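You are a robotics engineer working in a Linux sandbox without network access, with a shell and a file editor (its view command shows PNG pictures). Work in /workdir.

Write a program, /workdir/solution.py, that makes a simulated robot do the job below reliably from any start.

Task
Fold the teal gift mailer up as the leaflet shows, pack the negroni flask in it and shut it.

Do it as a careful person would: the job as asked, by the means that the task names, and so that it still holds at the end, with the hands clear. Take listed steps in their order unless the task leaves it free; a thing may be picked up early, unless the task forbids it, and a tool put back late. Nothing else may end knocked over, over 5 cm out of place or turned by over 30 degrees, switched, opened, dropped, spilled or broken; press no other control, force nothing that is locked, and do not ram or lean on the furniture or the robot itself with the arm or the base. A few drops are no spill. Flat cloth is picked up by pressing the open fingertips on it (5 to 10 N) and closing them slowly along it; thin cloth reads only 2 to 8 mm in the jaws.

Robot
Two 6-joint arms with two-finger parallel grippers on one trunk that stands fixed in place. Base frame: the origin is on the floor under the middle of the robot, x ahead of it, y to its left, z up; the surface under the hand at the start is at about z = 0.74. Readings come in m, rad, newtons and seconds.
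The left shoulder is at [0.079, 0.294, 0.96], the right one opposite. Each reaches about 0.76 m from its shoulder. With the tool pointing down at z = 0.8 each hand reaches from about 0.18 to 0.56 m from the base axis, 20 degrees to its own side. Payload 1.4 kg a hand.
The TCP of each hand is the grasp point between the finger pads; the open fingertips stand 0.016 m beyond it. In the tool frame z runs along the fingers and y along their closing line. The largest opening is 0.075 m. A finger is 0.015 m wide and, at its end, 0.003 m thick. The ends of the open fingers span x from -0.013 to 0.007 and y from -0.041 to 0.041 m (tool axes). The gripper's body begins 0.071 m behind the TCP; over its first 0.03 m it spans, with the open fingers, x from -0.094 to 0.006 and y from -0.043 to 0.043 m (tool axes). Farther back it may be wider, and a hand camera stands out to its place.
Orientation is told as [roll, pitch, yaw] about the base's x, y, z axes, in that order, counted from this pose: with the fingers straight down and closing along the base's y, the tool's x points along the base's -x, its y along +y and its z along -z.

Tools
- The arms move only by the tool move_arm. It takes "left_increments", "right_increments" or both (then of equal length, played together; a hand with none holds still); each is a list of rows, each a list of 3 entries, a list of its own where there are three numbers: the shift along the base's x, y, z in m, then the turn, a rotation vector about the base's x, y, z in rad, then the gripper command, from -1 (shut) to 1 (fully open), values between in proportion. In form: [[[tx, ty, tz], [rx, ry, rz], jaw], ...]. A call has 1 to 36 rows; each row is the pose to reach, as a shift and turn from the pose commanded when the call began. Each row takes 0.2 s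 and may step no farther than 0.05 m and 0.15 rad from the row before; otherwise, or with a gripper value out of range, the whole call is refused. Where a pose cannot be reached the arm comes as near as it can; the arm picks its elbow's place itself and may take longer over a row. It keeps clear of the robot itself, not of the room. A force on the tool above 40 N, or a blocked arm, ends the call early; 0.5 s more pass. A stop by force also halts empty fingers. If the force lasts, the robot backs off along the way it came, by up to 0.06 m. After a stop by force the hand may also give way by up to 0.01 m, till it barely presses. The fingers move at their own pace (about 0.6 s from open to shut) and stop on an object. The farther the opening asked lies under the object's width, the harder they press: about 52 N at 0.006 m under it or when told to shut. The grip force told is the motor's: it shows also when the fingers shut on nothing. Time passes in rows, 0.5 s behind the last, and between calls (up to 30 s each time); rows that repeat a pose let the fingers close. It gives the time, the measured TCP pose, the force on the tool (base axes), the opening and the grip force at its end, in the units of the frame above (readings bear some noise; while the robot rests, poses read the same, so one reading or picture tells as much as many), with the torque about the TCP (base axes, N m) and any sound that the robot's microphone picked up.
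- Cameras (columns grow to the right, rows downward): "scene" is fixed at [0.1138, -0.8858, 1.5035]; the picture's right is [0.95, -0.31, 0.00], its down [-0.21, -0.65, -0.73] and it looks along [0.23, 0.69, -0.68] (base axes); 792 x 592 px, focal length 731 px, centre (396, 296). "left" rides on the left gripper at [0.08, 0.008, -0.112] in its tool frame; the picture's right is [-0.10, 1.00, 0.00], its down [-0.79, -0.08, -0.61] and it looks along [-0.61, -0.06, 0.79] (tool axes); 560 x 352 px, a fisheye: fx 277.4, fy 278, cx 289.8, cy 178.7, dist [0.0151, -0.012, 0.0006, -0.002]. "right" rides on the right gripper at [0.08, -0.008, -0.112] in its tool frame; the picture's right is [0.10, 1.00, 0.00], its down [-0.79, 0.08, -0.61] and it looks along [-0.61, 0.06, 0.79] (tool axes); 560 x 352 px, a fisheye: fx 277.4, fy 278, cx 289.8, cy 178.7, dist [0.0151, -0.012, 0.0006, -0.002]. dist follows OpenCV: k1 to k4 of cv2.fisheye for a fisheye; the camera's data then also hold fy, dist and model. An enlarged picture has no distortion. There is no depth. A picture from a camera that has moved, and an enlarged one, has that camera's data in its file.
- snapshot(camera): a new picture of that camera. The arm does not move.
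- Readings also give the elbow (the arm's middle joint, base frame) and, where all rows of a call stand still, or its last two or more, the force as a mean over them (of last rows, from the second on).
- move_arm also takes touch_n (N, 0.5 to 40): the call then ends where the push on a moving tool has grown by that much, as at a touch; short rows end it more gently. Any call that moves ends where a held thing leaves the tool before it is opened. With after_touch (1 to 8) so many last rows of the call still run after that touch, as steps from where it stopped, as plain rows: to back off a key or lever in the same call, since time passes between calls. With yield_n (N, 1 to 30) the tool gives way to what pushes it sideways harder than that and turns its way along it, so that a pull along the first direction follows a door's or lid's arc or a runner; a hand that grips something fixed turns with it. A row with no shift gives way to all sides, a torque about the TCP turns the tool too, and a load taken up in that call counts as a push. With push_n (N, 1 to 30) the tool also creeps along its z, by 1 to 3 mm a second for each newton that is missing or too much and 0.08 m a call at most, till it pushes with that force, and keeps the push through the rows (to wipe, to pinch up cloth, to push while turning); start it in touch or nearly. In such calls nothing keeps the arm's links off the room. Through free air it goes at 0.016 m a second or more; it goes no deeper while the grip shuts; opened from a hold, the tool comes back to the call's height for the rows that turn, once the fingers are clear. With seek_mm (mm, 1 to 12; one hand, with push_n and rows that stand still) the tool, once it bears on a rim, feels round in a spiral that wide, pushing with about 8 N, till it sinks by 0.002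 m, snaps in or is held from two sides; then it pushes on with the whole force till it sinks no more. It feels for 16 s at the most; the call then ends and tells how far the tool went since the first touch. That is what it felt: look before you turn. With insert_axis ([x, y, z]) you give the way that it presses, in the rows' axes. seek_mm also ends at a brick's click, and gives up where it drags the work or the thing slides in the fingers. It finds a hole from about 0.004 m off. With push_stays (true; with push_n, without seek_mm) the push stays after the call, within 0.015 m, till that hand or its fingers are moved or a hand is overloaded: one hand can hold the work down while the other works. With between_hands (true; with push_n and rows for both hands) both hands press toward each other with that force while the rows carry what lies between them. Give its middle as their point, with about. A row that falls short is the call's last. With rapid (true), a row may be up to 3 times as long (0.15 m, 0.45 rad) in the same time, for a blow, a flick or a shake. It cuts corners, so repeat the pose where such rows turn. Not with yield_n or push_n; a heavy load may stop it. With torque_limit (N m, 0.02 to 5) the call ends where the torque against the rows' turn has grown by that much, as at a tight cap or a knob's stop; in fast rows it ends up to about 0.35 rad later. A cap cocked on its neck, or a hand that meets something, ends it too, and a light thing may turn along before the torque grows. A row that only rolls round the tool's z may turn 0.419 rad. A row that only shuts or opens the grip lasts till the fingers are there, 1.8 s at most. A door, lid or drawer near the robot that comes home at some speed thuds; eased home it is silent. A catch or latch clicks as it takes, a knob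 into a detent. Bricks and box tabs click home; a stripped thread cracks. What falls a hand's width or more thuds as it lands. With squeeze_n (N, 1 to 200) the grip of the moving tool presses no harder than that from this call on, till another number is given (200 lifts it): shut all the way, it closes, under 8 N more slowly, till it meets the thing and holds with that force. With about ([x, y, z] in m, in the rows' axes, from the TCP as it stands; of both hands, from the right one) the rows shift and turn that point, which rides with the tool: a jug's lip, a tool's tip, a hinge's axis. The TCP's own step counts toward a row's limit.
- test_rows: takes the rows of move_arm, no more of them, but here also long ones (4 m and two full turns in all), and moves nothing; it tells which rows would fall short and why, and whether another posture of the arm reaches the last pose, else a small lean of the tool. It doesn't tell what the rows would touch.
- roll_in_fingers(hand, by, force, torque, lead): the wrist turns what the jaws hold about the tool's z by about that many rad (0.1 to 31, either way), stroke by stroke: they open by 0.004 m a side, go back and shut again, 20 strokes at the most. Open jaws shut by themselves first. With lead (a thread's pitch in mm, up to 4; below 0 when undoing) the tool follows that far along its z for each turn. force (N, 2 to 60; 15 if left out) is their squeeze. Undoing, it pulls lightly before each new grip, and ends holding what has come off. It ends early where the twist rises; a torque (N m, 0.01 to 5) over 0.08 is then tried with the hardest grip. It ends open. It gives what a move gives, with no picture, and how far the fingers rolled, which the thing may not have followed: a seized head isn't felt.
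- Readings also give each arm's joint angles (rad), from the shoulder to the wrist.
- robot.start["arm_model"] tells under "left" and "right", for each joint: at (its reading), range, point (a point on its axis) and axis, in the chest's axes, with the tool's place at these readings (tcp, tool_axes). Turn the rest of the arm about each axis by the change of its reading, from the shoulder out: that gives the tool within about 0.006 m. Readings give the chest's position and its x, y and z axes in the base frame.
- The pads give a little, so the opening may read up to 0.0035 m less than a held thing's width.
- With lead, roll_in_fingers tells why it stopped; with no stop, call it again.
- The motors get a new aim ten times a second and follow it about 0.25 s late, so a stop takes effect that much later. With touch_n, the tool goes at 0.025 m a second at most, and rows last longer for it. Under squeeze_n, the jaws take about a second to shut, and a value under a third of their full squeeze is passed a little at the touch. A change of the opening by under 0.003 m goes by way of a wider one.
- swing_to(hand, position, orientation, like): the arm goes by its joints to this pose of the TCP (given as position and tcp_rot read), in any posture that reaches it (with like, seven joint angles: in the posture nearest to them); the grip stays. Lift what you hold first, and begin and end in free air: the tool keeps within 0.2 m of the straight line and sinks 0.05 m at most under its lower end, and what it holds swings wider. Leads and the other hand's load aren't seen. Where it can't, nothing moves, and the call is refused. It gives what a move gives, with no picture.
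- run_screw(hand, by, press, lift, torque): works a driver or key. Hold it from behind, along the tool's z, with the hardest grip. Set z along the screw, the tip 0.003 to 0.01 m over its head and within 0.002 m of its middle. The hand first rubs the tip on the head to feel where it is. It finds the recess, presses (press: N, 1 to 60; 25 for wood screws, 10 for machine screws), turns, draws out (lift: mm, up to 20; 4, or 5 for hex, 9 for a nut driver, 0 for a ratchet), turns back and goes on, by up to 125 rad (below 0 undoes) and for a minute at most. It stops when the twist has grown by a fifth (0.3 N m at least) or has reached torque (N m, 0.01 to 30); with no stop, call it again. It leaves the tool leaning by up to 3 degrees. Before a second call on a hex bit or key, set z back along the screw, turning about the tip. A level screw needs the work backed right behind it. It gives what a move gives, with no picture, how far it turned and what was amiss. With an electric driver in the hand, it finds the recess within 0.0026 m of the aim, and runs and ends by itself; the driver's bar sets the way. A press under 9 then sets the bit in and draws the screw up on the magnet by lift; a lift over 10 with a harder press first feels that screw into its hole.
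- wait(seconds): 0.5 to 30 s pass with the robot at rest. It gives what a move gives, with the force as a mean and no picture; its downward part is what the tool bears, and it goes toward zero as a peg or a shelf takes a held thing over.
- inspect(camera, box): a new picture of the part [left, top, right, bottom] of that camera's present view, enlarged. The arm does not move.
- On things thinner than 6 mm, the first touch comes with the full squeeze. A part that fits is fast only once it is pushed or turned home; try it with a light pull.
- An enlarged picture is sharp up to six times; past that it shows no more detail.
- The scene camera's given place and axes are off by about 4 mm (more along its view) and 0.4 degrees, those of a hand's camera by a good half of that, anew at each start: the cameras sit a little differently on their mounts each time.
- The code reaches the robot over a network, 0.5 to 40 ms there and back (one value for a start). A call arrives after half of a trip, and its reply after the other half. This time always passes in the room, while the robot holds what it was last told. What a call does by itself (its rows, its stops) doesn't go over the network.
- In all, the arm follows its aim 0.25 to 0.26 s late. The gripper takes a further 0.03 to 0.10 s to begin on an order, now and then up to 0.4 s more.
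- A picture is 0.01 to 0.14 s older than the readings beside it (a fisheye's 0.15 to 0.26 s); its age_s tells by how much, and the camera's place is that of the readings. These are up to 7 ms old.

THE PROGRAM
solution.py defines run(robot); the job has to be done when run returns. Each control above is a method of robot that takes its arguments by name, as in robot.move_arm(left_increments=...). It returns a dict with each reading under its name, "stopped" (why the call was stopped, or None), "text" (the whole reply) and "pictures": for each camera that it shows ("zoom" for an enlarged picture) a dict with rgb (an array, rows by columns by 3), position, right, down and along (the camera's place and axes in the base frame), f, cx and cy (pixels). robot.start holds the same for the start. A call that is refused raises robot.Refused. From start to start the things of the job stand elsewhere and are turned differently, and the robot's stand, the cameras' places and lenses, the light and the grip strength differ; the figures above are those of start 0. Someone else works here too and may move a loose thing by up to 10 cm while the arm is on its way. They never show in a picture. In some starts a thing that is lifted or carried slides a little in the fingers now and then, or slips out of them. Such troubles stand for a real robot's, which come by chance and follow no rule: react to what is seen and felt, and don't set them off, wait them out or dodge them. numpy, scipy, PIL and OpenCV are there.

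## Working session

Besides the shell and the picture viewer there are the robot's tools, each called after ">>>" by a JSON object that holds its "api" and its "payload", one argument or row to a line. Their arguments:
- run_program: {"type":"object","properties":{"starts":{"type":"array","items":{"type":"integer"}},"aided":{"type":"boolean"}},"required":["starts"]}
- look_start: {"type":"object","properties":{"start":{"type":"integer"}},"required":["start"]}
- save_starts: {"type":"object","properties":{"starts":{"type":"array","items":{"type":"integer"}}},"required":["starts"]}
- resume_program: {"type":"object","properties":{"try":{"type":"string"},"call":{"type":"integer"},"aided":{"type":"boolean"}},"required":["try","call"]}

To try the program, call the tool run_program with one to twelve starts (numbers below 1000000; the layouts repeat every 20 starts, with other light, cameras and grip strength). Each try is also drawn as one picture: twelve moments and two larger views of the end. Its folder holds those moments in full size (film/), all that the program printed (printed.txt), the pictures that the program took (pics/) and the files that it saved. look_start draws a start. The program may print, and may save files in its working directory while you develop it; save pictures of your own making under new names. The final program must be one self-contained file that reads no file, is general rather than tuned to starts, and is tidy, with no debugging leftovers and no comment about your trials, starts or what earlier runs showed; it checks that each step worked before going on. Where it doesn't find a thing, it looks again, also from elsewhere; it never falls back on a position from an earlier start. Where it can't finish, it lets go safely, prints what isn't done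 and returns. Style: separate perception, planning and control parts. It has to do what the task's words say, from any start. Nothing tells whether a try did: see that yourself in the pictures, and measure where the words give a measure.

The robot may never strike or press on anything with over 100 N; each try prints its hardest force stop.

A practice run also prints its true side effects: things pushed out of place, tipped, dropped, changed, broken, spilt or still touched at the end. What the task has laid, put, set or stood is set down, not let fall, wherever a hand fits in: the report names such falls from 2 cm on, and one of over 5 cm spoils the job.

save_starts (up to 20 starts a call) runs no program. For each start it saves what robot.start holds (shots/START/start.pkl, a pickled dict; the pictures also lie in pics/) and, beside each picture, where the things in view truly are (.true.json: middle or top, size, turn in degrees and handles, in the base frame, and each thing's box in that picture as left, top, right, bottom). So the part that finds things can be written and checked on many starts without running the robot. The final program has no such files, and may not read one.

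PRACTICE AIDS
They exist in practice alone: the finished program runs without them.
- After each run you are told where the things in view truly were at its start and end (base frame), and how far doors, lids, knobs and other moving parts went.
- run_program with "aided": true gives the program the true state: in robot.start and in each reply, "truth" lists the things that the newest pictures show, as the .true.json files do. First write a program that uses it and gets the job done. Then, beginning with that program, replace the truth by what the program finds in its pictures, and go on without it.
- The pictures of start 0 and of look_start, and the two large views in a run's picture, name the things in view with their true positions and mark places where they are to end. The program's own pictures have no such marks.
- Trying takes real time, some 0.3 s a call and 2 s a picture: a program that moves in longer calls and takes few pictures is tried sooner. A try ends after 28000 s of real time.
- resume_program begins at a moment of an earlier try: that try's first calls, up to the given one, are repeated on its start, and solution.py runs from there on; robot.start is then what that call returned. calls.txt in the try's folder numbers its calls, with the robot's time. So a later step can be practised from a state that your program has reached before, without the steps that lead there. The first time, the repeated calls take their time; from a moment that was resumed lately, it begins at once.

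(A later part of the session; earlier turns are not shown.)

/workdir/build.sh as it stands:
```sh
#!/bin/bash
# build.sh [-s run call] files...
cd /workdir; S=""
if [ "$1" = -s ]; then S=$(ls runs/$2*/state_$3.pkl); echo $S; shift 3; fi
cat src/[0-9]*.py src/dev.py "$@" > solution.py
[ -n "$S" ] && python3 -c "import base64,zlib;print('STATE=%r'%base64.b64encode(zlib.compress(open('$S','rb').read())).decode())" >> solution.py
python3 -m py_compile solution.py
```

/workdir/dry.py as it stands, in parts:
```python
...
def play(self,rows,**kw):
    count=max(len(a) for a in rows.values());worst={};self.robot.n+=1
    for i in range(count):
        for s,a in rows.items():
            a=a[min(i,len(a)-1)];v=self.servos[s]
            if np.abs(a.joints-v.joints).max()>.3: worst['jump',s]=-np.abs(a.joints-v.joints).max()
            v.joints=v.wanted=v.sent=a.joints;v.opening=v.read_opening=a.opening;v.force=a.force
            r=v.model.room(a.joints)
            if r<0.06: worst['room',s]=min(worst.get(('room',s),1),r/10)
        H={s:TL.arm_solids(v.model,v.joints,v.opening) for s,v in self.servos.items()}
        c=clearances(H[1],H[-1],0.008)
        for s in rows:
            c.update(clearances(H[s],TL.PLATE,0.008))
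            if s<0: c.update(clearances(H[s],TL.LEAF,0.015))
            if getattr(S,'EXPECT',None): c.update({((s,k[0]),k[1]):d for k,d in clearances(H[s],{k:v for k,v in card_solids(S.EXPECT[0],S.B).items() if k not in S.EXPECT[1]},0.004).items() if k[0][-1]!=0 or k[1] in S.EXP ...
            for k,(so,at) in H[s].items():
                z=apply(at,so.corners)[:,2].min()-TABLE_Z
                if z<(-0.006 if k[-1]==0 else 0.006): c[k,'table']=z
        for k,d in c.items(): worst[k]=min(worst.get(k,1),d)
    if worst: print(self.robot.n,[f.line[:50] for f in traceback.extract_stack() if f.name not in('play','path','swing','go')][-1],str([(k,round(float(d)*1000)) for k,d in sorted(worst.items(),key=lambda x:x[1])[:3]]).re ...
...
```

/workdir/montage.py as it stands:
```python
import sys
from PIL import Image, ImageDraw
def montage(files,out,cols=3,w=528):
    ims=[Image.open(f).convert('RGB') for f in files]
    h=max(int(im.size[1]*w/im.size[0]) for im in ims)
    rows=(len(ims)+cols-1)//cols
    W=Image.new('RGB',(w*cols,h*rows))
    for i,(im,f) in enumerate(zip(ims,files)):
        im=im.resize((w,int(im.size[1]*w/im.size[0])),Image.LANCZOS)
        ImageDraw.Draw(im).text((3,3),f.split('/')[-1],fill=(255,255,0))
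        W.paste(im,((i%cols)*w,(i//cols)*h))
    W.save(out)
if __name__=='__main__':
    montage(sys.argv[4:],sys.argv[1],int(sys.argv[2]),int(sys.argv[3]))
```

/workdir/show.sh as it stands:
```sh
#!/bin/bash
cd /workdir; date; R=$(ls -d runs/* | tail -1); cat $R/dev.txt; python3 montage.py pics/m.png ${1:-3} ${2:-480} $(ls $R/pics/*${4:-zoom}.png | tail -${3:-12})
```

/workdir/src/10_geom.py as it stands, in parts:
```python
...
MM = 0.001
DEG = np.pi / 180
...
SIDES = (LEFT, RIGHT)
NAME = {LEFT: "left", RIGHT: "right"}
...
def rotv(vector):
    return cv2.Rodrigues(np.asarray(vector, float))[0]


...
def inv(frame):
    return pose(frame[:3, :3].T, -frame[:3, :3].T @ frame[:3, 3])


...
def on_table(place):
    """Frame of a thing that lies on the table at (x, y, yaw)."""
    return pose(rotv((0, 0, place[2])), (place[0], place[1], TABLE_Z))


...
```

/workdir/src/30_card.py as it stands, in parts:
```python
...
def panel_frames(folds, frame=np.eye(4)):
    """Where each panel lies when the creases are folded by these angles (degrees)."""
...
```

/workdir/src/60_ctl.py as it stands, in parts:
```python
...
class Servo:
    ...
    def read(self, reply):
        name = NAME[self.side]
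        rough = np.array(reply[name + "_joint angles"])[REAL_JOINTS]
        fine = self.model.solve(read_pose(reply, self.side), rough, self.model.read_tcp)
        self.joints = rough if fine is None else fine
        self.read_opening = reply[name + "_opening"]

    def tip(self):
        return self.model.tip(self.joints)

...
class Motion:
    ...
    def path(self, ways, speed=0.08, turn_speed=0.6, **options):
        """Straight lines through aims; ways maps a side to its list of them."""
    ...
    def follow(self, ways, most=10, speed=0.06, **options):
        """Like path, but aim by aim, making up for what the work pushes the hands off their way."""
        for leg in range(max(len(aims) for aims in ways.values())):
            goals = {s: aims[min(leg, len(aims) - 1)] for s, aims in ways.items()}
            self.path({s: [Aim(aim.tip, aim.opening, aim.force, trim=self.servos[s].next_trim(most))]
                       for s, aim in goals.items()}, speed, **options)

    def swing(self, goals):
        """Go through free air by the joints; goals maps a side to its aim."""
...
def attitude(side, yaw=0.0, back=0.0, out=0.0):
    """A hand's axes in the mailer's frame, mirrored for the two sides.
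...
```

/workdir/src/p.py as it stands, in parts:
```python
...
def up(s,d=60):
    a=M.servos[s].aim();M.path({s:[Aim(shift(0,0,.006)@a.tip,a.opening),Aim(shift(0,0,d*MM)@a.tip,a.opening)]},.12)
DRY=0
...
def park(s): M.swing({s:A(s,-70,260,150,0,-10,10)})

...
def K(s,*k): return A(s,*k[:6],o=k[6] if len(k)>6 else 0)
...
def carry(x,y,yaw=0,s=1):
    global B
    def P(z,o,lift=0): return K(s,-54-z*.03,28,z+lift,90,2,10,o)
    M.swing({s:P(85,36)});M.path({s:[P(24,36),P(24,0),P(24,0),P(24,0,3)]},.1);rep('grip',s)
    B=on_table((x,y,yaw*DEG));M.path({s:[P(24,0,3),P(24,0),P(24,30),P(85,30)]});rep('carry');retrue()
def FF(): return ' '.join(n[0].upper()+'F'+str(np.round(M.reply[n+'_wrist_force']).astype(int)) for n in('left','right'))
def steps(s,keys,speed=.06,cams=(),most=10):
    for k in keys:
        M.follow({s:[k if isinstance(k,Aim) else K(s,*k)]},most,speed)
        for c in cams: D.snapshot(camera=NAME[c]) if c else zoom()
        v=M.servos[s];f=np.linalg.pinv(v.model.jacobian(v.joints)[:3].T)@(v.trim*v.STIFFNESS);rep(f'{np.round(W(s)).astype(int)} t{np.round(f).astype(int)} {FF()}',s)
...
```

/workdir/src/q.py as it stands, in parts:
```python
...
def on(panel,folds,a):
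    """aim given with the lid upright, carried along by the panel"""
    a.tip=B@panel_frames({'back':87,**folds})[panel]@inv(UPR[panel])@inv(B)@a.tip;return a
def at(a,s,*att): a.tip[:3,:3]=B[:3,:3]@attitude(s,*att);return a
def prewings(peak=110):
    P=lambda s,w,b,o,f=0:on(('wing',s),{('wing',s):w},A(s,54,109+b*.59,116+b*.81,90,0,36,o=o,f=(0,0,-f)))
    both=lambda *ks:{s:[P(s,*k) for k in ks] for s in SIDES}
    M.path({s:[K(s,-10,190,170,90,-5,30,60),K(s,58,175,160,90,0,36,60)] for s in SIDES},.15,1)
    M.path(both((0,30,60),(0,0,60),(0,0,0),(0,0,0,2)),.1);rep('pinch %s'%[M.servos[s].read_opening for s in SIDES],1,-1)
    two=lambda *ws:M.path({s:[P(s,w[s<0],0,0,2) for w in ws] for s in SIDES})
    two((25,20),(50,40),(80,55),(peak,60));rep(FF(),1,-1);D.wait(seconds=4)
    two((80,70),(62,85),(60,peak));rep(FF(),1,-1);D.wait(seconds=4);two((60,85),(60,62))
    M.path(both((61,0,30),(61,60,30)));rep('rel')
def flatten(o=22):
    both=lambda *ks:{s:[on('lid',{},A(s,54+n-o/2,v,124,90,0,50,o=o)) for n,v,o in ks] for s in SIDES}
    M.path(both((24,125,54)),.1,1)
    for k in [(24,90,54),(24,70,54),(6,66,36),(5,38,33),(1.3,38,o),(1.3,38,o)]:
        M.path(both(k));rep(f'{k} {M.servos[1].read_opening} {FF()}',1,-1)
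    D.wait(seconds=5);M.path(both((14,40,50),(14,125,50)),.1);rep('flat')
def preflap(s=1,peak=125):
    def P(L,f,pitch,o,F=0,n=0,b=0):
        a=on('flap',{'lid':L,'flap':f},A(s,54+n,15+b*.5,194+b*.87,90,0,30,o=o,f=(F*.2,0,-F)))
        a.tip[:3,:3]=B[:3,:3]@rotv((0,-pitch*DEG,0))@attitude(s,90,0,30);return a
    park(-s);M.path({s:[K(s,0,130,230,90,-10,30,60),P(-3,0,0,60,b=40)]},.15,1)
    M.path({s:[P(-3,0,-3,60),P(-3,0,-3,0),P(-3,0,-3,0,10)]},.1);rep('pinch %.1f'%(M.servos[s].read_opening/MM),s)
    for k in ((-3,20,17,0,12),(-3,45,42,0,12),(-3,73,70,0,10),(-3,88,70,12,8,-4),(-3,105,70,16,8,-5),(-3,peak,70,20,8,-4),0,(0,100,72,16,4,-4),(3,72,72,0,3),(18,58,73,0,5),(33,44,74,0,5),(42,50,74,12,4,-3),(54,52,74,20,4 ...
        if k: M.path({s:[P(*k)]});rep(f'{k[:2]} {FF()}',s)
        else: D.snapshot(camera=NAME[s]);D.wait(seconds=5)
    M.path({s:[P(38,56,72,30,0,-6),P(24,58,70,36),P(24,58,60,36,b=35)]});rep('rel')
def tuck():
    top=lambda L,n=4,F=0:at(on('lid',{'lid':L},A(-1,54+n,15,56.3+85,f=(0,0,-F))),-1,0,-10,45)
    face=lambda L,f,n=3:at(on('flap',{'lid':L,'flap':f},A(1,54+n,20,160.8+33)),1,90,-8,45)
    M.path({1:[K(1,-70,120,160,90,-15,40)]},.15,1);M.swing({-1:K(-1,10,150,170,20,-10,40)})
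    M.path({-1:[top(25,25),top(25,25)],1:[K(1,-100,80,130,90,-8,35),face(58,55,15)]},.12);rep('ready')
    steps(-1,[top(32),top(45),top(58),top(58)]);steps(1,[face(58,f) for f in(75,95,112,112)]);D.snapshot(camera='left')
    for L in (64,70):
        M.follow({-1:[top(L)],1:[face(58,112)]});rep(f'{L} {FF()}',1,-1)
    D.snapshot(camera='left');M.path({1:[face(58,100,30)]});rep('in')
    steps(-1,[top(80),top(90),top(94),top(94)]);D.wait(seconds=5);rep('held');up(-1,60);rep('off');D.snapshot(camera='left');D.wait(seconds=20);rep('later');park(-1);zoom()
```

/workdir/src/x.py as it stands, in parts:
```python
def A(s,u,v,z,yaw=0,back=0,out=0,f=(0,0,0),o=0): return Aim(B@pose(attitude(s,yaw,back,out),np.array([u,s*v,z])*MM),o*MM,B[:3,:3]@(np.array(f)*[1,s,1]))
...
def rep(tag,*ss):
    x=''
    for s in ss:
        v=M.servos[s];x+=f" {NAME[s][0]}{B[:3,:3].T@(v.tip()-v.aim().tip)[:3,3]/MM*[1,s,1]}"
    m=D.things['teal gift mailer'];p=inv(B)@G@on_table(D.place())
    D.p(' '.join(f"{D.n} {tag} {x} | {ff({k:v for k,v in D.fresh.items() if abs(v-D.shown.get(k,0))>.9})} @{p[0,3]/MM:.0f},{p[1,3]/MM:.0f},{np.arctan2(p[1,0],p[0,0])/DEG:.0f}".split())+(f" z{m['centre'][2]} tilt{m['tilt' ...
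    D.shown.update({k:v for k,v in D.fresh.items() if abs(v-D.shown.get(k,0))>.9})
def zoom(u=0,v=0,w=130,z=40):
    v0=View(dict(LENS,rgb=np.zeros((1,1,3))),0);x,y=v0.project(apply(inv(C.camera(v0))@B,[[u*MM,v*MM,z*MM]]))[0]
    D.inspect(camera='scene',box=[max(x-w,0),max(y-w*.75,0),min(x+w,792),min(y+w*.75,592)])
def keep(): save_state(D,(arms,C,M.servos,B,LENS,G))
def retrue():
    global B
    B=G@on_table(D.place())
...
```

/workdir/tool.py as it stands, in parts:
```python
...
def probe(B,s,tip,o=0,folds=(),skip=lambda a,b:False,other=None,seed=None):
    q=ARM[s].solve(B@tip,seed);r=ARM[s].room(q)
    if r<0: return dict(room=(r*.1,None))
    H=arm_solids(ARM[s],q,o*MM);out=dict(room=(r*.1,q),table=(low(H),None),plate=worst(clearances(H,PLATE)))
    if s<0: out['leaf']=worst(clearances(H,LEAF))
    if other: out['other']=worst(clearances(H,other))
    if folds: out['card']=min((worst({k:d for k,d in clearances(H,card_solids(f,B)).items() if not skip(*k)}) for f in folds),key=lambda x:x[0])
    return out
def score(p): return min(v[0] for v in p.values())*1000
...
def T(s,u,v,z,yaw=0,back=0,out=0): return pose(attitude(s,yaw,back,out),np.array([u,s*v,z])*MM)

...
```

```bash
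cd /workdir; cat > src/e6.py <<'E'
def experiment():
    rep('start');flatten();retrue();M.path({s:[K(s,-50,190,130,80,0,25,36)] for s in SIDES},.15,1);park(-1);carry(.41,.04);keep();preflap();retrue();keep();tuck()
E
sed -i 's/15+b\*.5,194+b\*.87,90,0,30/15+b*.57,194+b*.82,90,0,35/; s/@attitude(s,90,0,30)/@attitude(s,90,0,35)/; s/K(s,0,130,230,90,-10,30,60),P(-3,0,0,60,b=40)/K(s,-60,120,170,90,-10,30,60),K(s,40,130,215,90,-5,35,60),P(-3,0,3,60,b=30)/' src/q.py
./build.sh -s 063 322 src/x.py src/p.py src/q.py src/e6.py; timeout 250 python3 dry.py
```

```text
runs/063_start0/state_322.pkl
FAILED [('experiment', "rep('start');flatten();retrue();M.path({s:[K(s,-50"), ('preflap', "if k: M.path({s:[P(*k)]});rep(f'{k[:2]} {FF()}',s)"), ('path', 'raise Failed(f"the {NAME[s]} hand cannot reach its')] the left hand cannot reach its work
dry done
```

```bash
cd /workdir; cat > s5.py <<'E'
from tool import *
def flapgrip(s,L,f,pitch,lam,v=15,d=33,bk=87):
    F=panel_frames({'back':bk,'lid':L,'flap':f})['flap'];F0=panel_frames({'back':90})['flap']
    t=F@inv(F0)@T(s,54,v,160.8+d);t[:3,:3]=rotv((0,-pitch*DEG,0))@attitude(s,90,0,lam);return t
for s in (1,-1):
 for x,y in ((.38,.04),(.41,.04),(.44,.04),(.40,-.1)):
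  for yaw in (-15,0,15):
   B=on_table((x,y,yaw*DEG));o=[]
   for lam in (20,35):
    o.append(f'| {lam}: {score(probe(B,s,flapgrip(s,-3,0,-3,lam))):.0f}')
    for L,f in ((-3,73),(-3,125),(30,44),(54,52)):
     q=None;r='-'
     for pitch in range(20,91,4):
        p=probe(B,s,flapgrip(s,L,f,pitch,lam),seed=q);q=p['room'][1]
        if score(p)<10 or q[2]>163*DEG: break
        r=pitch
     o.append(r)
   print(s,x,y,yaw,*o)
E
python3 s5.py
```

```text
1 0.38 0.04 -15 | 20: -5 80 76 68 52 | 35: 13 76 72 60 48
1 0.38 0.04 0 | 20: 18 80 76 76 60 | 35: 20 76 72 64 52
1 0.38 0.04 15 | 20: 20 84 80 76 60 | 35: 20 80 76 76 56
1 0.41 0.04 -15 | 20: -100 80 76 76 60 | 35: -100 80 76 72 52
1 0.41 0.04 0 | 20: -2 84 80 80 64 | 35: 20 80 76 76 60
1 0.41 0.04 15 | 20: 20 84 84 80 64 | 35: 20 80 76 76 60
1 0.44 0.04 -15 | 20: -100 84 80 76 68 | 35: -100 80 80 76 68
1 0.44 0.04 0 | 20: -100 84 80 80 68 | 35: 14 80 76 76 68
1 0.44 0.04 15 | 20: 0 88 84 84 68 | 35: 20 84 80 80 64
1 0.4 -0.1 -15 | 20: -100 88 88 80 64 | 35: -100 88 84 80 64
1 0.4 -0.1 0 | 20: -100 88 88 80 64 | 35: -100 88 84 80 64
1 0.4 -0.1 15 | 20: -100 88 88 76 64 | 35: 20 88 88 76 60
-1 0.38 0.04 -15 | 20: 20 88 84 76 60 | 35: 20 84 80 76 56
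-1 0.38 0.04 0 | 20: -100 88 84 76 60 | 35: 20 84 80 76 60
-1 0.38 0.04 15 | 20: -100 84 80 76 60 | 35: -100 80 76 76 64
-1 0.41 0.04 -15 | 20: -100 88 88 80 64 | 35: 20 88 84 76 60
-1 0.41 0.04 0 | 20: -100 88 84 80 64 | 35: 20 84 80 80 64
-1 0.41 0.04 15 | 20: -100 84 84 80 64 | 35: -100 84 80 76 68
-1 0.44 0.04 -15 | 20: -100 88 88 88 68 | 35: 20 88 84 84 64
-1 0.44 0.04 0 | 20: -100 88 88 84 68 | 35: -100 88 84 80 68
-1 0.44 0.04 15 | 20: -100 88 84 80 72 | 35: -100 84 84 80 72
-1 0.4 -0.1 -15 | 20: 20 80 80 76 64 | 35: 18 76 72 64 52
-1 0.4 -0.1 0 | 20: 12 80 76 64 52 | 35: 1 76 72 56 40
-1 0.4 -0.1 15 | 20: -5 76 76 60 44 | 35: -10 - - 60 44
```

```bash
cd /workdir; sed -i 's/(18,58,73,0,5),(33,44,74,0,5),(42,50,74,12,4,-3),(54,52,74,20,4,-4),0/(18,56,71,0,5),(30,43,70,0,5),(34,56,67,12,4,-3),(44,60,62,18,4,-4),(54,62,56,24,4,-4),0/; s/P(38,56,72,30,0,-6),P(24,58,70,36)/P(40,60,62,30,0,-6),P(24,60,62,36)/' src/q.py
./build.sh -s 063 322 src/x.py src/p.py src/q.py src/e6.py; timeout 250 python3 dry.py
```

```text
runs/063_start0/state_322.pkl
359 M.path({1:[K(1,-70,120,160,90,-15,40)]},.15,1);M.s [((jump, 1), -305)]
dry done
```

>>> {"api": "resume_program", "payload": {
  "try": "063_start0",
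  "call": 322,
  "aided": true
}}

```text
start 0: the program ran to its end; ended at 643 s after 62 calls; force stops 0; side effects: none; picture: runs/067_start0/film.png
truly, at the start (base frame, m): teal gift mailer middle [0.29, -0.026, 0.741], turned -94.0 degrees; negroni flask middle [0.45, 0.341, 0.753], turned 97.0 degrees; teal gift mailer inside top [0.294, -0.026, 0.743], turned -94.0 degrees; teal gift mailer left inner wall middle [0.303, 0.156, 0.741], turned to 0.0 degrees (shut 90.0, open 0.0); teal gift mailer left wall top middle [0.301, 0.126, 0.741], turned to 0.0 degrees (shut 90.0, open 0.0); teal gift mailer left outer wall middle [0.299, 0.095, 0.741], turned to -0.0 degrees (shut 90.0, open 0.0); teal gift mailer left back ear middle [0.378, 0.082, 0.741], turned to 0.0 degrees (shut 90.0, open 0.0); teal gift mailer right outer wall middle [0.282, -0.146, 0.741], turned to -0.0 degrees (shut 90.0, open 0.0); teal gift mailer right front ear middle [0.203, -0.133, 0.741], turned to -0.0 degrees (shut 90.0, open 0.0); teal gift mailer front wall middle [0.209, -0.02, 0.741], turned to 0.0 degrees (shut 90.0, open 0.0); teal gift mailer left front ear middle [0.218, 0.093, 0.741], turned to -0.0 degrees (shut 90.0, open 0.0); teal gift mailer right wall top middle [0.28, -0.177, 0.741], turned to 0.0 degrees (shut 90.0, open 0.0); teal gift mailer left lid wing middle [0.459, 0.065, 0.741], turned to 0.0 degrees (shut 90.0, open 0.0); teal gift mailer right back ear middle [0.363, -0.144, 0.741], turned to 0.0 degrees (shut 90.0, open 0.0); teal gift mailer back wall middle [0.372, -0.031, 0.741], turned to -0.0 degrees (shut 90.0, open 0.0); teal gift mailer right inner wall middle [0.278, -0.207, 0.741], turned to 0.0 degrees (shut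 90.0, open 0.0)
truly, at the end (base frame, m): teal gift mailer middle [0.42, 0.079, 0.741], turned -73.0 degrees; negroni flask middle [0.422, 0.076, 0.756], turned 19.0 degrees; teal gift mailer inside top [0.424, 0.081, 0.743], turned -73.0 degrees; teal gift mailer front wall middle [0.368, 0.063, 0.769], turned to 90.7 degrees (shut 90.0, open 0.0); teal gift mailer tuck flap middle [0.439, 0.085, 0.913], turned to 50.9 degrees (shut 90.0, open 0.0); teal gift mailer left wall top middle [0.393, 0.166, 0.797], turned to 88.2 degrees (shut 90.0, open 0.0); teal gift mailer left lid wing middle [0.42, 0.171, 0.847], turned to 73.4 degrees (shut 90.0, open 0.0); teal gift mailer lid middle [0.464, 0.093, 0.849], turned to 5.2 degrees (shut 90.0, open 0.0); teal gift mailer left inner wall middle [0.394, 0.162, 0.77], turned to 91.0 degrees (shut 90.0, open 0.0); teal gift mailer left outer wall middle [0.392, 0.169, 0.769], turned to 89.5 degrees (shut 90.0, open 0.0); teal gift mailer right wall top middle [0.447, -0.007, 0.797], turned to 82.9 degrees (shut 90.0, open 0.0); teal gift mailer right front ear middle [0.418, -0.016, 0.767], turned to 89.5 degrees (shut 90.0, open 0.0); teal gift mailer right lid wing middle [0.471, 0.005, 0.847], turned to 76.9 degrees (shut 90.0, open 0.0); teal gift mailer right inner wall middle [0.445, -0.003, 0.77], turned to 96.3 degrees (shut 90.0, open 0.0); teal gift mailer back wall middle [0.471, 0.095, 0.769], turned to 91.4 degrees (shut 90.0, open 0.0); teal gift mailer right outer wall middle [0.448, -0.01, 0.769], turned to 89.5 degrees (shut 90.0, open 0.0)
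truly, parts that move: teal gift mailer left inner wall turns from 90 (shut) to 0 (open) degrees: 0 at the start, 0 to 91 on the way, 91 at the end; teal gift mailer left wall top turns from 90 (shut) to 0 (open) degrees: 0 at the start, 0 to 88.3 on the way, 88.2 at the end; teal gift mailer left outer wall turns from 90 (shut) to 0 (open) degrees: -0 at the start, -0 to 89.5 on the way, 89.5 at the end; teal gift mailer left back ear turns from 90 (shut) to 0 (open) degrees: 0 at the start, 0 to 89.5 on the way, 89.5 at the end; teal gift mailer right outer wall turns from 90 (shut) to 0 (open) degrees: -0 at the start, -0 to 89.5 on the way, 89.5 at the end; teal gift mailer right front ear turns from 90 (shut) to 0 (open) degrees: -0 at the start, -0 to 89.5 on the way, 89.5 at the end; teal gift mailer front wall turns from 90 (shut) to 0 (open) degrees: 0 at the start, 0 to 90.7 on the way, 90.7 at the end; teal gift mailer left front ear turns from 90 (shut) to 0 (open) degrees: -0 at the start, -0 to 89.5 on the way, 89.5 at the end
```

```bash
cd /workdir; ./show.sh 3 480 6 '[tm]'
```

```text
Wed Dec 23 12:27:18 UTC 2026
323 start | Rwing=62 Lwing=59 Rtop=83 flap=-1.4 Ltop=88 lid=1.4 Rinner=96 Router=90 Rbear=89 Rfear=90 Louter=90 Linner=91 Lbear=89 @-0,0,-0
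325 (24, 90, 54) 0.0538 LF[ 3 2 -1] RF[-4 -2 1] l[-3.7 1.4 0.1] r[-2.6 0.8 0.5] | Rwing=86 Lwing=85 lid=-0.3 @-0,0,-0
326 (24, 70, 54) 0.0538 LF[ 2 2 -1] RF[-4 -3 1] l[-1.1 2.1 -0.4] r[-1.1 2.3 -0.2] | Rwing=115 Lwing=114 back=85 @-0,0,-0
327 (6, 66, 36) 0.0358 LF[ 2 2 -2] RF[ 4 -1 0] l[ 0.2 2. -1.1] r[ 0. 3.7 -2.2] | Rwing=118 Lwing=119 lid=2.2 flap=0.3 @4,-1,-0
328 (5, 38, 33) 0.033 LF[-3 1 0] RF[-3 -3 0] l[-1.1 2.4 -1.2] r[-2.1 2.8 -1.7] | Rwing=139 Lwing=139 lid=1.1 @-0,0,-0
329 (1.3, 38, 22) 0.0221 LF[-3 0 1] RF[0 0 1] l[ 0.1 0.5 -1. ] r[-0.5 -1.6 0.5] | Rwing=162 Lwing=156 @-4,5,-3
330 (1.3, 38, 22) 0.0221 LF[-2 0 0] RF[-3 -1 -2] l[ 0.1 -0.3 -0.1] r[-1.8 -0.5 0.1] | Rwing=159 @-4,5,-3
332 flat | Lwing=72 Rwing=72 lid=-1.5 @1,3,-0
336 grip l[ 0.4 3.5 -0. ] | front=91 Lwing=73 @-2,2,-1 z0.744 tilt2
337 carry | @-2,-1,-0
== checkpoint 337
340 pinch 2.0 l[ 1.2 0.8 -3.3] | flap=4.3 @1,-0,-0
341 (-3, 20) LF[ 0 1 10] RF[-2 0 0] l[-3.2 3. -4.3] | flap=20 lid=3.3 @1,-0,-0 z0.743 tilt2
342 (-3, 45) LF[1 0 7] RF[-3 0 0] l[-1.3 2.8 -6.8] | flap=47 lid=1.5 @1,-0,-0 z0.743 tilt1
343 (-3, 73) LF[-1 -1 5] RF[-2 0 0] l[-2.8 2.6 -9.1] | flap=74 @0,-0,-0
344 (-3, 88) LF[0 0 7] RF[-2 1 0] l[-0.9 1.9 -2.3] | flap=76 @0,-0,-0
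345 (-3, 105) LF[-2 1 8] RF[-1 1 0] l[1.9 1.8 3.5] | flap=81 lid=-0.0 @0,-0,-0 z0.742 tilt1
346 (-3, 125) LF[-2 0 7] RF[-1 1 1] l[2.8 1.9 4.1] | flap=97 @0,-0,-0 z0.744 tilt3
349 (0, 100) LF[ 2 -1 1] RF[-1 0 0] l[-0.1 1.1 -2.2] | flap=90 lid=2.6 Lfear=90 @0,-0,-0
350 (3, 72) LF[ 2 -2 -2] RF[-1 -1 0] l[ 0.9 3.1 -5.6] | flap=71 lid=6.1 @1,2,-0
351 (18, 56) LF[ 2 -1 -2] RF[-2 0 0] l[ 0.8 2.6 -3.7] | flap=62 lid=8.6 back=90 @-5,2,1
352 (30, 43) LF[3 0 1] RF[0 1 0] l[ 1.8 2.8 -0.4] | flap=53 lid=17 back=91 @-7,2,-0
353 (34, 56) LF[1 0 3] RF[-1 -1 0] l[ 0.1 3.3 -2.1] | flap=78 @-7,2,-0
354 (44, 60) LF[1 1 2] RF[-1 0 0] l[1.4 1.1 2.2] | flap=93 @-7,2,-0
355 (54, 62) LF[ 0 1 -2] RF[-2 -1 0] l[-4.1 2.9 -8.2] | flap=57 lid=2.5 @-7,2,-0
358 rel | flap=51 @-7,2,-0
== checkpoint 358
361 ready | @7,38,14
362 [ 18 16 131] t[0 0 0] LF[-2 1 1] RF[ 4 1 -1] r[-1.6 0.8 -1.6] | lid=4.0 @7,38,14
363 [ 2 15 122] t[0 0 0] LF[-2 1 1] RF[ 4 2 -1] r[-0.5 0.1 0.2] | @7,38,14
364 [-11 16 108] t[1 0 0] LF[-2 1 2] RF[ 4 2 -2] r[-0.5 0.8 -0. ] | @7,38,14
365 [ -7 14 111] t[1 1 0] LF[-1 1 0] RF[-3 -2 1] r[ 3.6 -1.3 2.3] | @7,38,14
366 [-58 21 96] t[0 0 0] LF[0 0 2] RF[-2 -2 0] l[-1.9 0.8 -0.9] | @7,38,14
367 [-47 19 90] t[0 0 0] LF[-3 1 1] RF[-3 -2 0] l[ 0.9 -0.5 0.7] | @7,38,14
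368 [-39 21 84] t[0 0 0] LF[-2 1 1] RF[-3 -1 1] l[ 0.4 1.2 -0.8] | @7,38,14
369 [-39 20 85] t[0 0 0] LF[-3 0 0] RF[-2 0 1] l[ 0.5 -0.2 0.5] | @7,38,14
371 64 LF[-3 1 0] RF[1 0 2] l[-0.5 -0.7 0.2] r[-0.5 0.7 -1.1] | @7,38,14
372 70 LF[0 0 1] RF[ 0 -2 2] l[-0. -0.3 -0.2] r[-0.8 0.3 -0.4] | @7,38,14
374 in | @7,38,14
375 [-26 15 79] t[0 0 0] LF[ 2 -1 -1] RF[0 0 2] r[-1.4 0.3 -0.5] | @7,38,14
376 [-27 15 66] t[0 0 0] LF[ 2 -1 -2] RF[1 0 3] r[ 0.8 -0.1 1.1] | Rwing=75 lid=5.4 @11,39,16
377 [-28 15 59] t[0 1 0] LF[ 2 0 -1] RF[ 0 -1 2] r[0.2 0. 0.3] | Rwing=77 @13,39,17
378 [-27 14 59] t[0 1 0] LF[ 2 0 -1] RF[-3 -3 3] r[ 0.8 -0.6 -0.2] | @13,39,17
379 held | @13,39,17
380 off | @13,39,17
382 later | @13,39,17
```

View /workdir/pics/m.png

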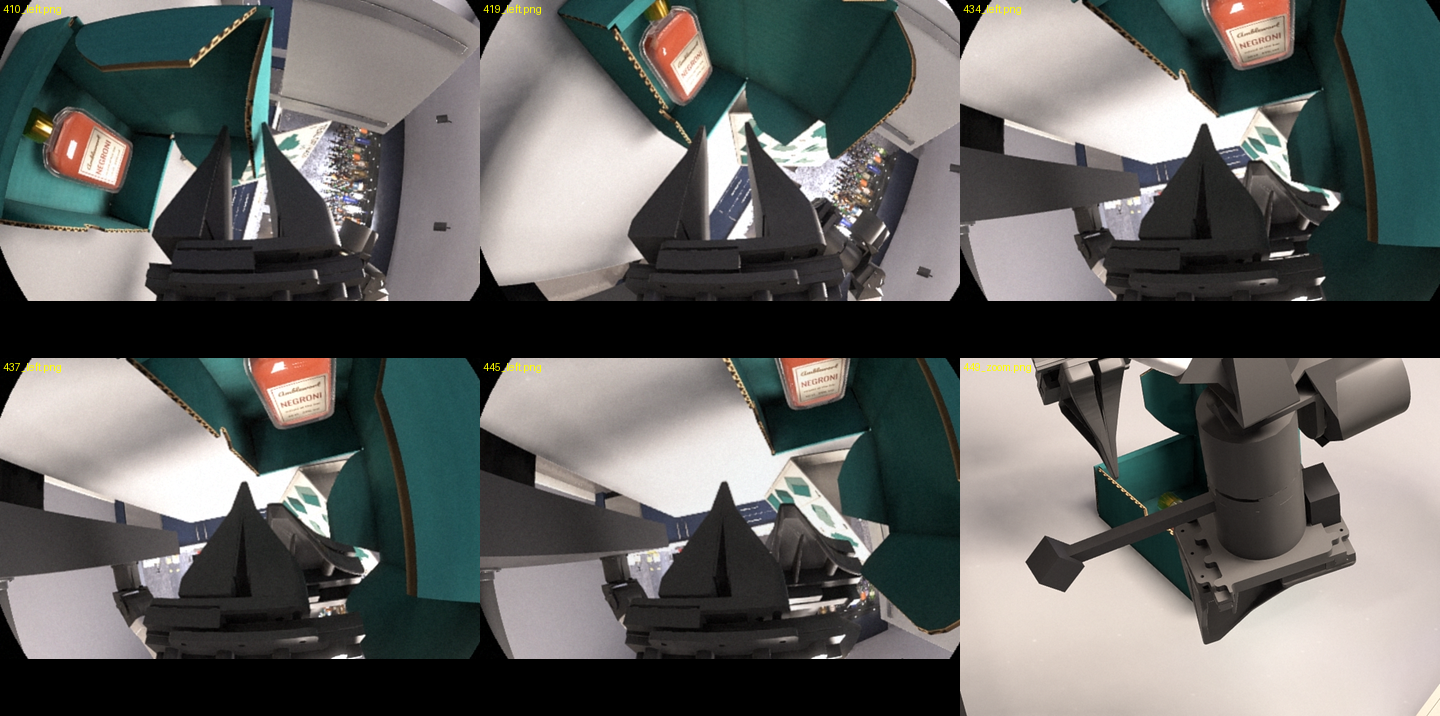

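```bash
cd /workdir; python3 - <<'E'
s=open('src/q.py').read()
s=s.replace("    D.wait(seconds=5);M.path(both((14,40,50),(14,125,50)),.1);rep('flat')","""    D.wait(seconds=5)
    for k in ((3,50,27),(5,70,30),(5,90,30),(8,125,36)): M.path(both(k),.05);rep(f'{k}')""")
s=s.replace(",0,(0,100,72,16,4,-4),(3,72,72,0,3),(18,56,71,0,5),(30,43,70,0,5),(34,56,67,12,4,-3),(44,60,62,18,4,-4),(54,62,56,24,4,-4),0)",",0)")
s=s.replace("P(40,60,62,30,0,-6),P(24,60,62,36),P(24,58,60,36,b=35)","P(0,95,70,24,0,-6),P(0,60,62,34),P(0,60,55,34,b=40)")
s=s[:s.index("def tuck")]+'''top=lambda L,n=4,F=0,r=85:at(on('lid',{'lid':L,'back':91},A(-1,54+n,5,56.3+r,f=(0,0,-F),o=0)),-1,0,-5,45)
face=lambda L,f,n=3,b=-8:at(on('flap',{'lid':L,'flap':f,'back':91},A(1,54+n,20,160.8+36)),1,90,b,45)
def lower():
    M.path({1:[K(1,-90,40,110,90,-35,30),K(1,-70,5,40,90,-45,20),K(1,-57,5,36,90,-45,20)]},.15,1);M.swing({-1:K(-1,30,170,150,0,-10,45)})
    M.path({-1:[K(-1,85,130,140,0,-5,45),top(-5,16,0,92)]},.1);rep('ready')
    steps(-1,[top(L,6,0,r) for L,r in((10,90),(25,88),(40,86),(50,85),(58,85))]);D.snapshot(camera='left')
def tuck():
    M.path({1:[K(1,-105,20,70,90,-35,35),K(1,-105,20,115,90,-15,45),face(58,48,10)]},.1);rep('ready')
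    steps(1,[face(58,f) for f in(70,85,100,112,112)]);D.snapshot(camera='left')
    for L in (64,70):
        M.follow({-1:[top(L)],1:[face(58,112)]});rep(f'{L} {FF()}',1,-1)
    D.snapshot(camera='left');M.path({1:[face(58,100,30)]});rep('in')
    steps(-1,[top(80),top(90),top(94),top(94)]);D.wait(seconds=5);rep('held');up(-1,60);rep('off');D.snapshot(camera='left');D.wait(seconds=20);rep('later');park(-1);zoom()
'''
open('src/q.py','w').write(s)
E
cat > src/e6.py <<'E'
def experiment():
    rep('start');flatten();retrue();M.path({s:[K(s,-50,190,130,80,0,25,36)] for s in SIDES},.15,1);park(-1);carry(.39,.04);assert DRY or D.folds['wing',1]>84;preflap();retrue();keep();lower();retrue();keep();assert DRY or D.folds['lid']>45;tuck()
E
./build.sh -s 063 322 src/x.py src/p.py src/q.py src/e6.py; timeout 250 python3 dry.py
```

```text
runs/063_start0/state_322.pkl
353 M.path({1:[K(1,-90,40,110,90,-35,30),K(1,-70,5,40, [((motor, plate), 2)]
354 M.path({1:[K(1,-90,40,110,90,-35,30),K(1,-70,5,40, [((rail, (leaf, 14)), -12), (((wrist, 0), (leaf, 6)), -1), ((motor, (leaf, 14)), 2)]
355 M.path({-1:[K(-1,85,130,140,0,-5,45),top(-5,16,0,9 [(((wrist, 0), (leaf, 14)), -21), ((motor, (leaf, 14)), -20), (((wrist, 0), (leaf, 0)), -16)]
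dry done
```

```bash
cd /workdir; python3 - <<'E'
s=open('src/q.py').read()
s=s[:s.index("top=lambda")]+'''top=lambda L,n=4,F=0,r=85:at(on('lid',{'lid':L,'back':91},A(1,54+n,5,56.3+r,f=(0,0,-F),o=0)),1,0,-5,45)
face=lambda L,f,n=3,b=-8:at(on('flap',{'lid':L,'flap':f,'back':91},A(-1,54+n,22,160.8+36)),-1,90,b,48)
def lower():
    M.path({-1:[K(-1,-80,40,110,90,-35,30),K(-1,-70,5,42,90,-40,20),K(-1,-57,5,38,90,-43,20)]},.15,1);M.swing({1:K(1,30,170,150,0,-10,45)})
    M.path({1:[K(1,85,130,140,0,-5,45),top(-5,16,0,92)]},.1);rep('ready')
    steps(1,[top(L,6,0,r) for L,r in((10,90),(25,88),(40,86),(50,85),(58,85))]);D.snapshot(camera='right')
def tuck():
    M.path({-1:[K(-1,-100,20,65,90,-35,35),K(-1,-105,20,115,90,-15,45),face(58,48,10)]},.1);rep('ready')
    steps(-1,[face(58,f) for f in(70,85,100,112,112)]);D.snapshot(camera='right')
    for L in (64,70):
        M.follow({1:[top(L)],-1:[face(58,112)]});rep(f'{L} {FF()}',1,-1)
    D.snapshot(camera='right');M.path({-1:[face(58,100,30)]});rep('in')
    steps(1,[top(80),top(90),top(94),top(94)]);D.wait(seconds=5);rep('held');up(1,60);rep('off');D.snapshot(camera='right');D.wait(seconds=20);rep('later');park(-1);zoom()
'''
open('src/q.py','w').write(s)
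E
sed -i 's/preflap()/preflap(-1)/; s/carry(.39,.04)/carry(.385,.05)/' src/e6.py
./build.sh -s 063 322 src/x.py src/p.py src/q.py src/e6.py; timeout 250 python3 dry.py
```

```text
runs/063_start0/state_322.pkl
dry done
```

>>> {"api": "resume_program", "payload": {
  "try": "063_start0",
  "call": 322,
  "aided": true
}}

```text
start 0: the program ran to its end; ended at 563 s after 19 calls; force stops 0; side effects: gift lid is still touched; gift right dust is still touched; gift flap is still touched; picture: runs/068_start0/film.png
truly, at the start (base frame, m): teal gift mailer middle [0.29, -0.026, 0.741], turned -94.0 degrees; negroni flask middle [0.45, 0.341, 0.753], turned 97.0 degrees; teal gift mailer inside top [0.294, -0.026, 0.743], turned -94.0 degrees; teal gift mailer left inner wall middle [0.303, 0.156, 0.741], turned to 0.0 degrees (shut 90.0, open 0.0); teal gift mailer left wall top middle [0.301, 0.126, 0.741], turned to 0.0 degrees (shut 90.0, open 0.0); teal gift mailer left outer wall middle [0.299, 0.095, 0.741], turned to -0.0 degrees (shut 90.0, open 0.0); teal gift mailer left back ear middle [0.378, 0.082, 0.741], turned to 0.0 degrees (shut 90.0, open 0.0); teal gift mailer right outer wall middle [0.282, -0.146, 0.741], turned to -0.0 degrees (shut 90.0, open 0.0); teal gift mailer right front ear middle [0.203, -0.133, 0.741], turned to -0.0 degrees (shut 90.0, open 0.0); teal gift mailer front wall middle [0.209, -0.02, 0.741], turned to 0.0 degrees (shut 90.0, open 0.0); teal gift mailer left front ear middle [0.218, 0.093, 0.741], turned to -0.0 degrees (shut 90.0, open 0.0); teal gift mailer right wall top middle [0.28, -0.177, 0.741], turned to 0.0 degrees (shut 90.0, open 0.0); teal gift mailer left lid wing middle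 [0.459, 0.065, 0.741], turned to 0.0 degrees (shut 90.0, open 0.0); teal gift mailer right back ear middle [0.363, -0.144, 0.741], turned to 0.0 degrees (shut 90.0, open 0.0); teal gift mailer back wall middle [0.372, -0.031, 0.741], turned to -0.0 degrees (shut 90.0, open 0.0); teal gift mailer right inner wall middle [0.278, -0.207, 0.741], turned to 0.0 degrees (shut 90.0, open 0.0)
truly, at the end (base frame, m): teal gift mailer middle [0.275, -0.191, 0.769], turned -178.0 degrees; negroni flask middle [0.292, -0.205, 0.778], turned -91.0 degrees; teal gift mailer inside top [0.275, -0.196, 0.77], turned -178.0 degrees; teal gift mailer right lid wing middle [0.235, -0.265, 0.876], turned to 172.0 degrees (shut 90.0, open 0.0); teal gift mailer lid middle [0.296, -0.265, 0.863], turned to -1.3 degrees (shut 90.0, open 0.0); teal gift mailer tuck flap middle [0.31, -0.282, 0.936], turned to -1.5 degrees (shut 90.0, open 0.0); teal gift mailer right wall top middle [0.197, -0.204, 0.84], turned to 82.9 degrees (shut 90.0, open 0.0); teal gift mailer back wall middle [0.28, -0.25, 0.786], turned to 89.6 degrees (shut 90.0, open 0.0); teal gift mailer right back ear middle [0.191, -0.229, 0.806], turned to 89.5 degrees (shut 90.0, open 0.0); teal gift mailer left lid wing middle [0.376, -0.244, 0.852], turned to 90.9 degrees (shut 90.0, open 0.0); teal gift mailer right inner wall middle [0.196, -0.199, 0.814], turned to 96.3 degrees (shut 90.0, open 0.0); teal gift mailer right outer wall middle [0.188, -0.199, 0.814], turned to 89.5 degrees (shut 90.0, open 0.0); teal gift mailer front wall middle [0.28, -0.143, 0.805], turned to 90.9 degrees (shut 90.0, open 0.0); teal gift mailer left wall top middle [0.374, -0.198, 0.805], turned to 88.3 degrees (shut 90.0, open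 0.0); teal gift mailer left back ear middle [0.368, -0.223, 0.771], turned to 89.5 degrees (shut 90.0, open 0.0); teal gift mailer left inner wall middle [0.365, -0.194, 0.779], turned to 91.0 degrees (shut 90.0, open 0.0)
truly, parts that move: teal gift mailer left inner wall turns from 90 (shut) to 0 (open) degrees: 0 at the start, 0 to 91 on the way, 91 at the end; teal gift mailer left wall top turns from 90 (shut) to 0 (open) degrees: 0 at the start, 0 to 88.3 on the way, 88.3 at the end; teal gift mailer left outer wall turns from 90 (shut) to 0 (open) degrees: -0 at the start, -0 to 89.5 on the way, 89.5 at the end; teal gift mailer left back ear turns from 90 (shut) to 0 (open) degrees: 0 at the start, 0 to 89.5 on the way, 89.5 at the end; teal gift mailer right outer wall turns from 90 (shut) to 0 (open) degrees: -0 at the start, -0 to 89.5 on the way, 89.5 at the end; teal gift mailer right front ear turns from 90 (shut) to 0 (open) degrees: -0 at the start, -0 to 89.5 on the way, 89.5 at the end; teal gift mailer front wall turns from 90 (shut) to 0 (open) degrees: 0 at the start, 0 to 90.9 on the way, 90.9 at the end; teal gift mailer left front ear turns from 90 (shut) to 0 (open) degrees: -0 at the start, -0 to -0 on the way, -0 at the end
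```

```bash
cd /workdir; ./show.sh 3 480 6 '[tm]'
```

```text
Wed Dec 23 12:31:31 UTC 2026
323 start | Rwing=62 Lwing=59 Rtop=83 flap=-1.4 Ltop=88 lid=1.4 Rinner=96 Router=90 Rbear=89 Rfear=90 Louter=90 Linner=91 Lbear=89 @-0,0,-0
325 (24, 90, 54) 0.0538 LF[ 3 2 -1] RF[-4 -2 1] l[-3.7 1.4 0.1] r[-2.6 0.8 0.5] | Rwing=86 Lwing=85 lid=-0.3 @-0,0,-0
326 (24, 70, 54) 0.0538 LF[-1 2 -2] RF[-4 -3 1] l[-0.9 2.4 -0.3] r[-1.7 2. -0.5] | Rwing=115 Lwing=114 back=85 @-0,0,-0
327 (6, 66, 36) 0.0361 LF[ 4 3 -1] RF[4 0 0] l[ 0.4 2. -0.4] r[-0.2 3.6 -1.7] | Rwing=119 Lwing=119 lid=2.1 flap=0.1 @5,-1,-0
328 (5, 38, 33) 0.0333 LF[-3 1 0] RF[-2 -3 0] l[-2. 2.4 -2.3] r[-1.9 2.6 -1.7] | Lwing=139 Rwing=138 lid=0.8 @0,-5,-0
329 (1.3, 38, 22) 0.0249 LF[-4 0 1] RF[0 0 0] l[ 1.3 0.9 -0.7] r[ 0.4 0.1 -0.5] | Lwing=154 Rwing=157 @0,-3,-0
330 (1.3, 38, 22) 0.0221 LF[ 3 0 -1] RF[-3 0 -1] l[ 0.1 -0.2 -0.6] r[-0.8 -0.2 -0.1] | Lwing=155 lid=1.9 @0,-2,-1
332 (3, 50, 27) | Lwing=142 Rwing=150 @-3,-11,-0
333 (5, 70, 30) | Rwing=144 Lwing=91 @0,-26,-2
334 (5, 90, 30) | @2,-45,-2
335 (8, 125, 36) | Rwing=134 lid=0.6 front=90 @3,-75,-3
339 grip l[ 2. 1.1 -0.5] | Rwing=172 lid=-1.3 flap=-1.7 back=90 @-56,-170,-84 z0.769 tilt15
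340 carry | @-117,-239,-88 z0.769 tilt15
FAILED [('experiment', "rep('start');flatten();retrue();M.path({s:[K(s,-50"), ('preflap', 'park(-s);M.path({s:[K(s,-60,120,170,90,-10,30,60),'), ('park', 'def park(s): M.swing({s:A(s,-70,260,150,0,-10,10)}')] the left hand cannot reach its work
```

```bash
cd /workdir; python3 - <<'E'
s=open('src/q.py').read()
a=s.index("def prewings(");b=s.index("top=lambda")
s=s[:a]+'''def prewings(peak=86):
    P=lambda s,w,b,o,f=0:on(('wing',s),{('wing',s):w},A(s,54,109+b*.64,116+b*.77,90,0,40,o=o,f=(0,0,-f)))
    both=lambda *ks:{s:[P(s,*k) for k in ks] for s in SIDES}
    M.swing({s:K(s,-10,170,160,90,-5,30,60) for s in SIDES});M.path({s:[K(s,58,160,150,90,0,40,60)] for s in SIDES},.15,1)
    M.path(both((0,0,60),(0,0,0),(0,0,0)),.1);rep('pinch %s'%[M.servos[s].read_opening for s in SIDES],1,-1)
    M.path(both(*[(w,0,0,1) for w in (20,42,64,peak)]));rep(FF(),1,-1);D.wait(seconds=4)
    M.path(both((66,0,0),(48,0,0),(48,0,30),(48,55,30)));rep('rel')
def G_(s,L,f,pitch,o,F=0,b=0,d=33):
    """outer pad on the flap"""
    a=on('flap',{'lid':L,'flap':f},A(s,55.3,20+b*.57,160.8+d+b*.82,o=o,f=(F*.2,0,-F)))
    R=B[:3,:3]@rotv((0,-pitch*DEG,0));a.tip[:3,:3]=R@attitude(s,90,0,35)
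    a.tip[:3,3]-=R[:,0]*MM*(o/2 if 0<o<40 else 1.3);return a
def pinch_flap(s):
    M.path({s:[K(s,45,130,205,90,-3,35,60),G_(s,-2,0,0,60,b=30)]},.15,1)
    M.path({s:[G_(s,-2,0,-3,60),G_(s,-2,0,-3,0),G_(s,-2,0,-3,0,3)]},.1);rep('pinch %.1f'%(M.servos[s].read_opening/MM),s)
def squeeze(s,peak=157):
    def P(w,n=3,d=30): o=d*np.sin(w*DEG)+n+1.3;return on('lid',{'lid':-2},A(s,54+n-o/2,87+d*np.cos(w*DEG),122,90,0,52,o=o))
    far=on('lid',{},A(s,52,130,122,90,0,52,o=50))
    M.path({s:[K(s,35,160,135,90,0,50,50),far]},.15,1);pinch_flap(-s)
    M.path({s:[P(90,16),P(110,8),P(130,4),P(145,2),P(peak,1.3),P(peak,1.3)]});rep(f'sq {M.servos[s].read_opening} {FF()}',s)
    D.wait(seconds=5);M.path({s:[P(140,4),P(120,6),P(100,8),P(85,10),far]},.05);rep('out')
def flatten():
    squeeze(-1);M.path({1:[G_(1,-2,0,-3,60),G_(1,-2,0,0,60,b=30),K(1,45,150,200,90,-3,40,50)]},.12);rep('rel');squeeze(1)
def preflap(s=-1,peak=120):
    M.path({1:[K(1,50,165,130,40,-5,48),K(1,88,130,135,0,-5,48),top(-10,14,0,80,35)]},.12,1);rep('behind')
    for k in ((-3,20,17,0,10),(-3,45,42,0,10),(-3,73,70,0,8)): M.path({s:[G_(s,*k)]});rep(f'{k[:2]} {FF()}',s)
    M.path({1:[top(-5,6,0,88,10)]})
    for k in ((-2,75,70,16,0,0,38),(-2,95,70,18,2,0,38),(-2,peak,70,20,2,0,38),(-2,peak,70,20,2,0,38)): M.follow({s:[G_(s,*k)]},4);rep(f'{k[:2]} {FF()}',s)
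    D.snapshot(camera=NAME[s]);D.wait(seconds=5)
    M.path({s:[G_(s,0,90,70,24,d=38),G_(s,0,50,62,34,d=38),G_(s,0,50,55,34,b=40)]});rep('rel')
'''+s[b:]
s=s.replace("top=lambda L,n=4,F=0,r=85:","top=lambda L,n=4,F=0,r=85,v=5:").replace("A(1,54+n,5,","A(1,54+n,v,")
s=s.replace(";M.swing({1:K(1,30,170,150,0,-10,45)})\n    M.path({1:[K(1,85,130,140,0,-5,45),top(-5,16,0,92)]},.1);rep",";rep")
open('src/q.py','w').write(s)
E
cat > src/e6.py <<'E'
def experiment():
    rep('start');M.path({1:[K(1,-40,28,95,90,0,10,36)]});carry(.375,.06);keep();prewings();retrue();flatten();keep();preflap();retrue();keep();lower();retrue();keep();assert DRY or D.folds['lid']>45;tuck()
E
./build.sh -s 061 313 src/x.py src/p.py src/q.py src/e6.py; sed -i 's/c=clearances(H\[1\],H\[-1\],0.008)/c=clearances(H[1],H[-1],0.02)/' dry.py; timeout 250 python3 dry.py
```

```text
runs/061_start0/state_313.pkl
321 M.path(both((0,0,60),(0,0,0),(0,0,0)),.1);rep('pin [((camera, (leaf, 14)), 13)]
325 M.path({s:[K(s,35,160,135,90,0,50,50),far]},.15,1) [((camera, (leaf, 14)), 4)]
328 M.path({s:[P(90,16),P(110,8),P(130,4),P(145,2),P(p [((camera, (leaf, 14)), 7)]
330 D.wait(seconds=5);M.path({s:[P(140,4),P(120,6),P(1 [((camera, (leaf, 14)), 4)]
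350 M.path({-1:[K(-1,-80,40,110,90,-35,30),K(-1,-70,5, [((motor, plate), 5)]
357 M.path({-1:[K(-1,-100,20,65,90,-35,35),K(-1,-105,2 [((rail, plate), 6), ((motor, plate), 7)]
364 self.path({s: [Aim(aim.tip, aim.opening, aim.force [(((finger, -1, 0), (finger, -1, 0)), 18), (((finger, 1, 0), (finger, -1, 0)), 18)]
365 self.path({s: [Aim(aim.tip, aim.opening, aim.force [(((finger, -1, 0), (finger, 1, 0)), 17), (((finger, -1, 0), (finger, -1, 0)), 17), (((finger, 1, 0), (finger, 1, 0)), 17)]
dry done
```

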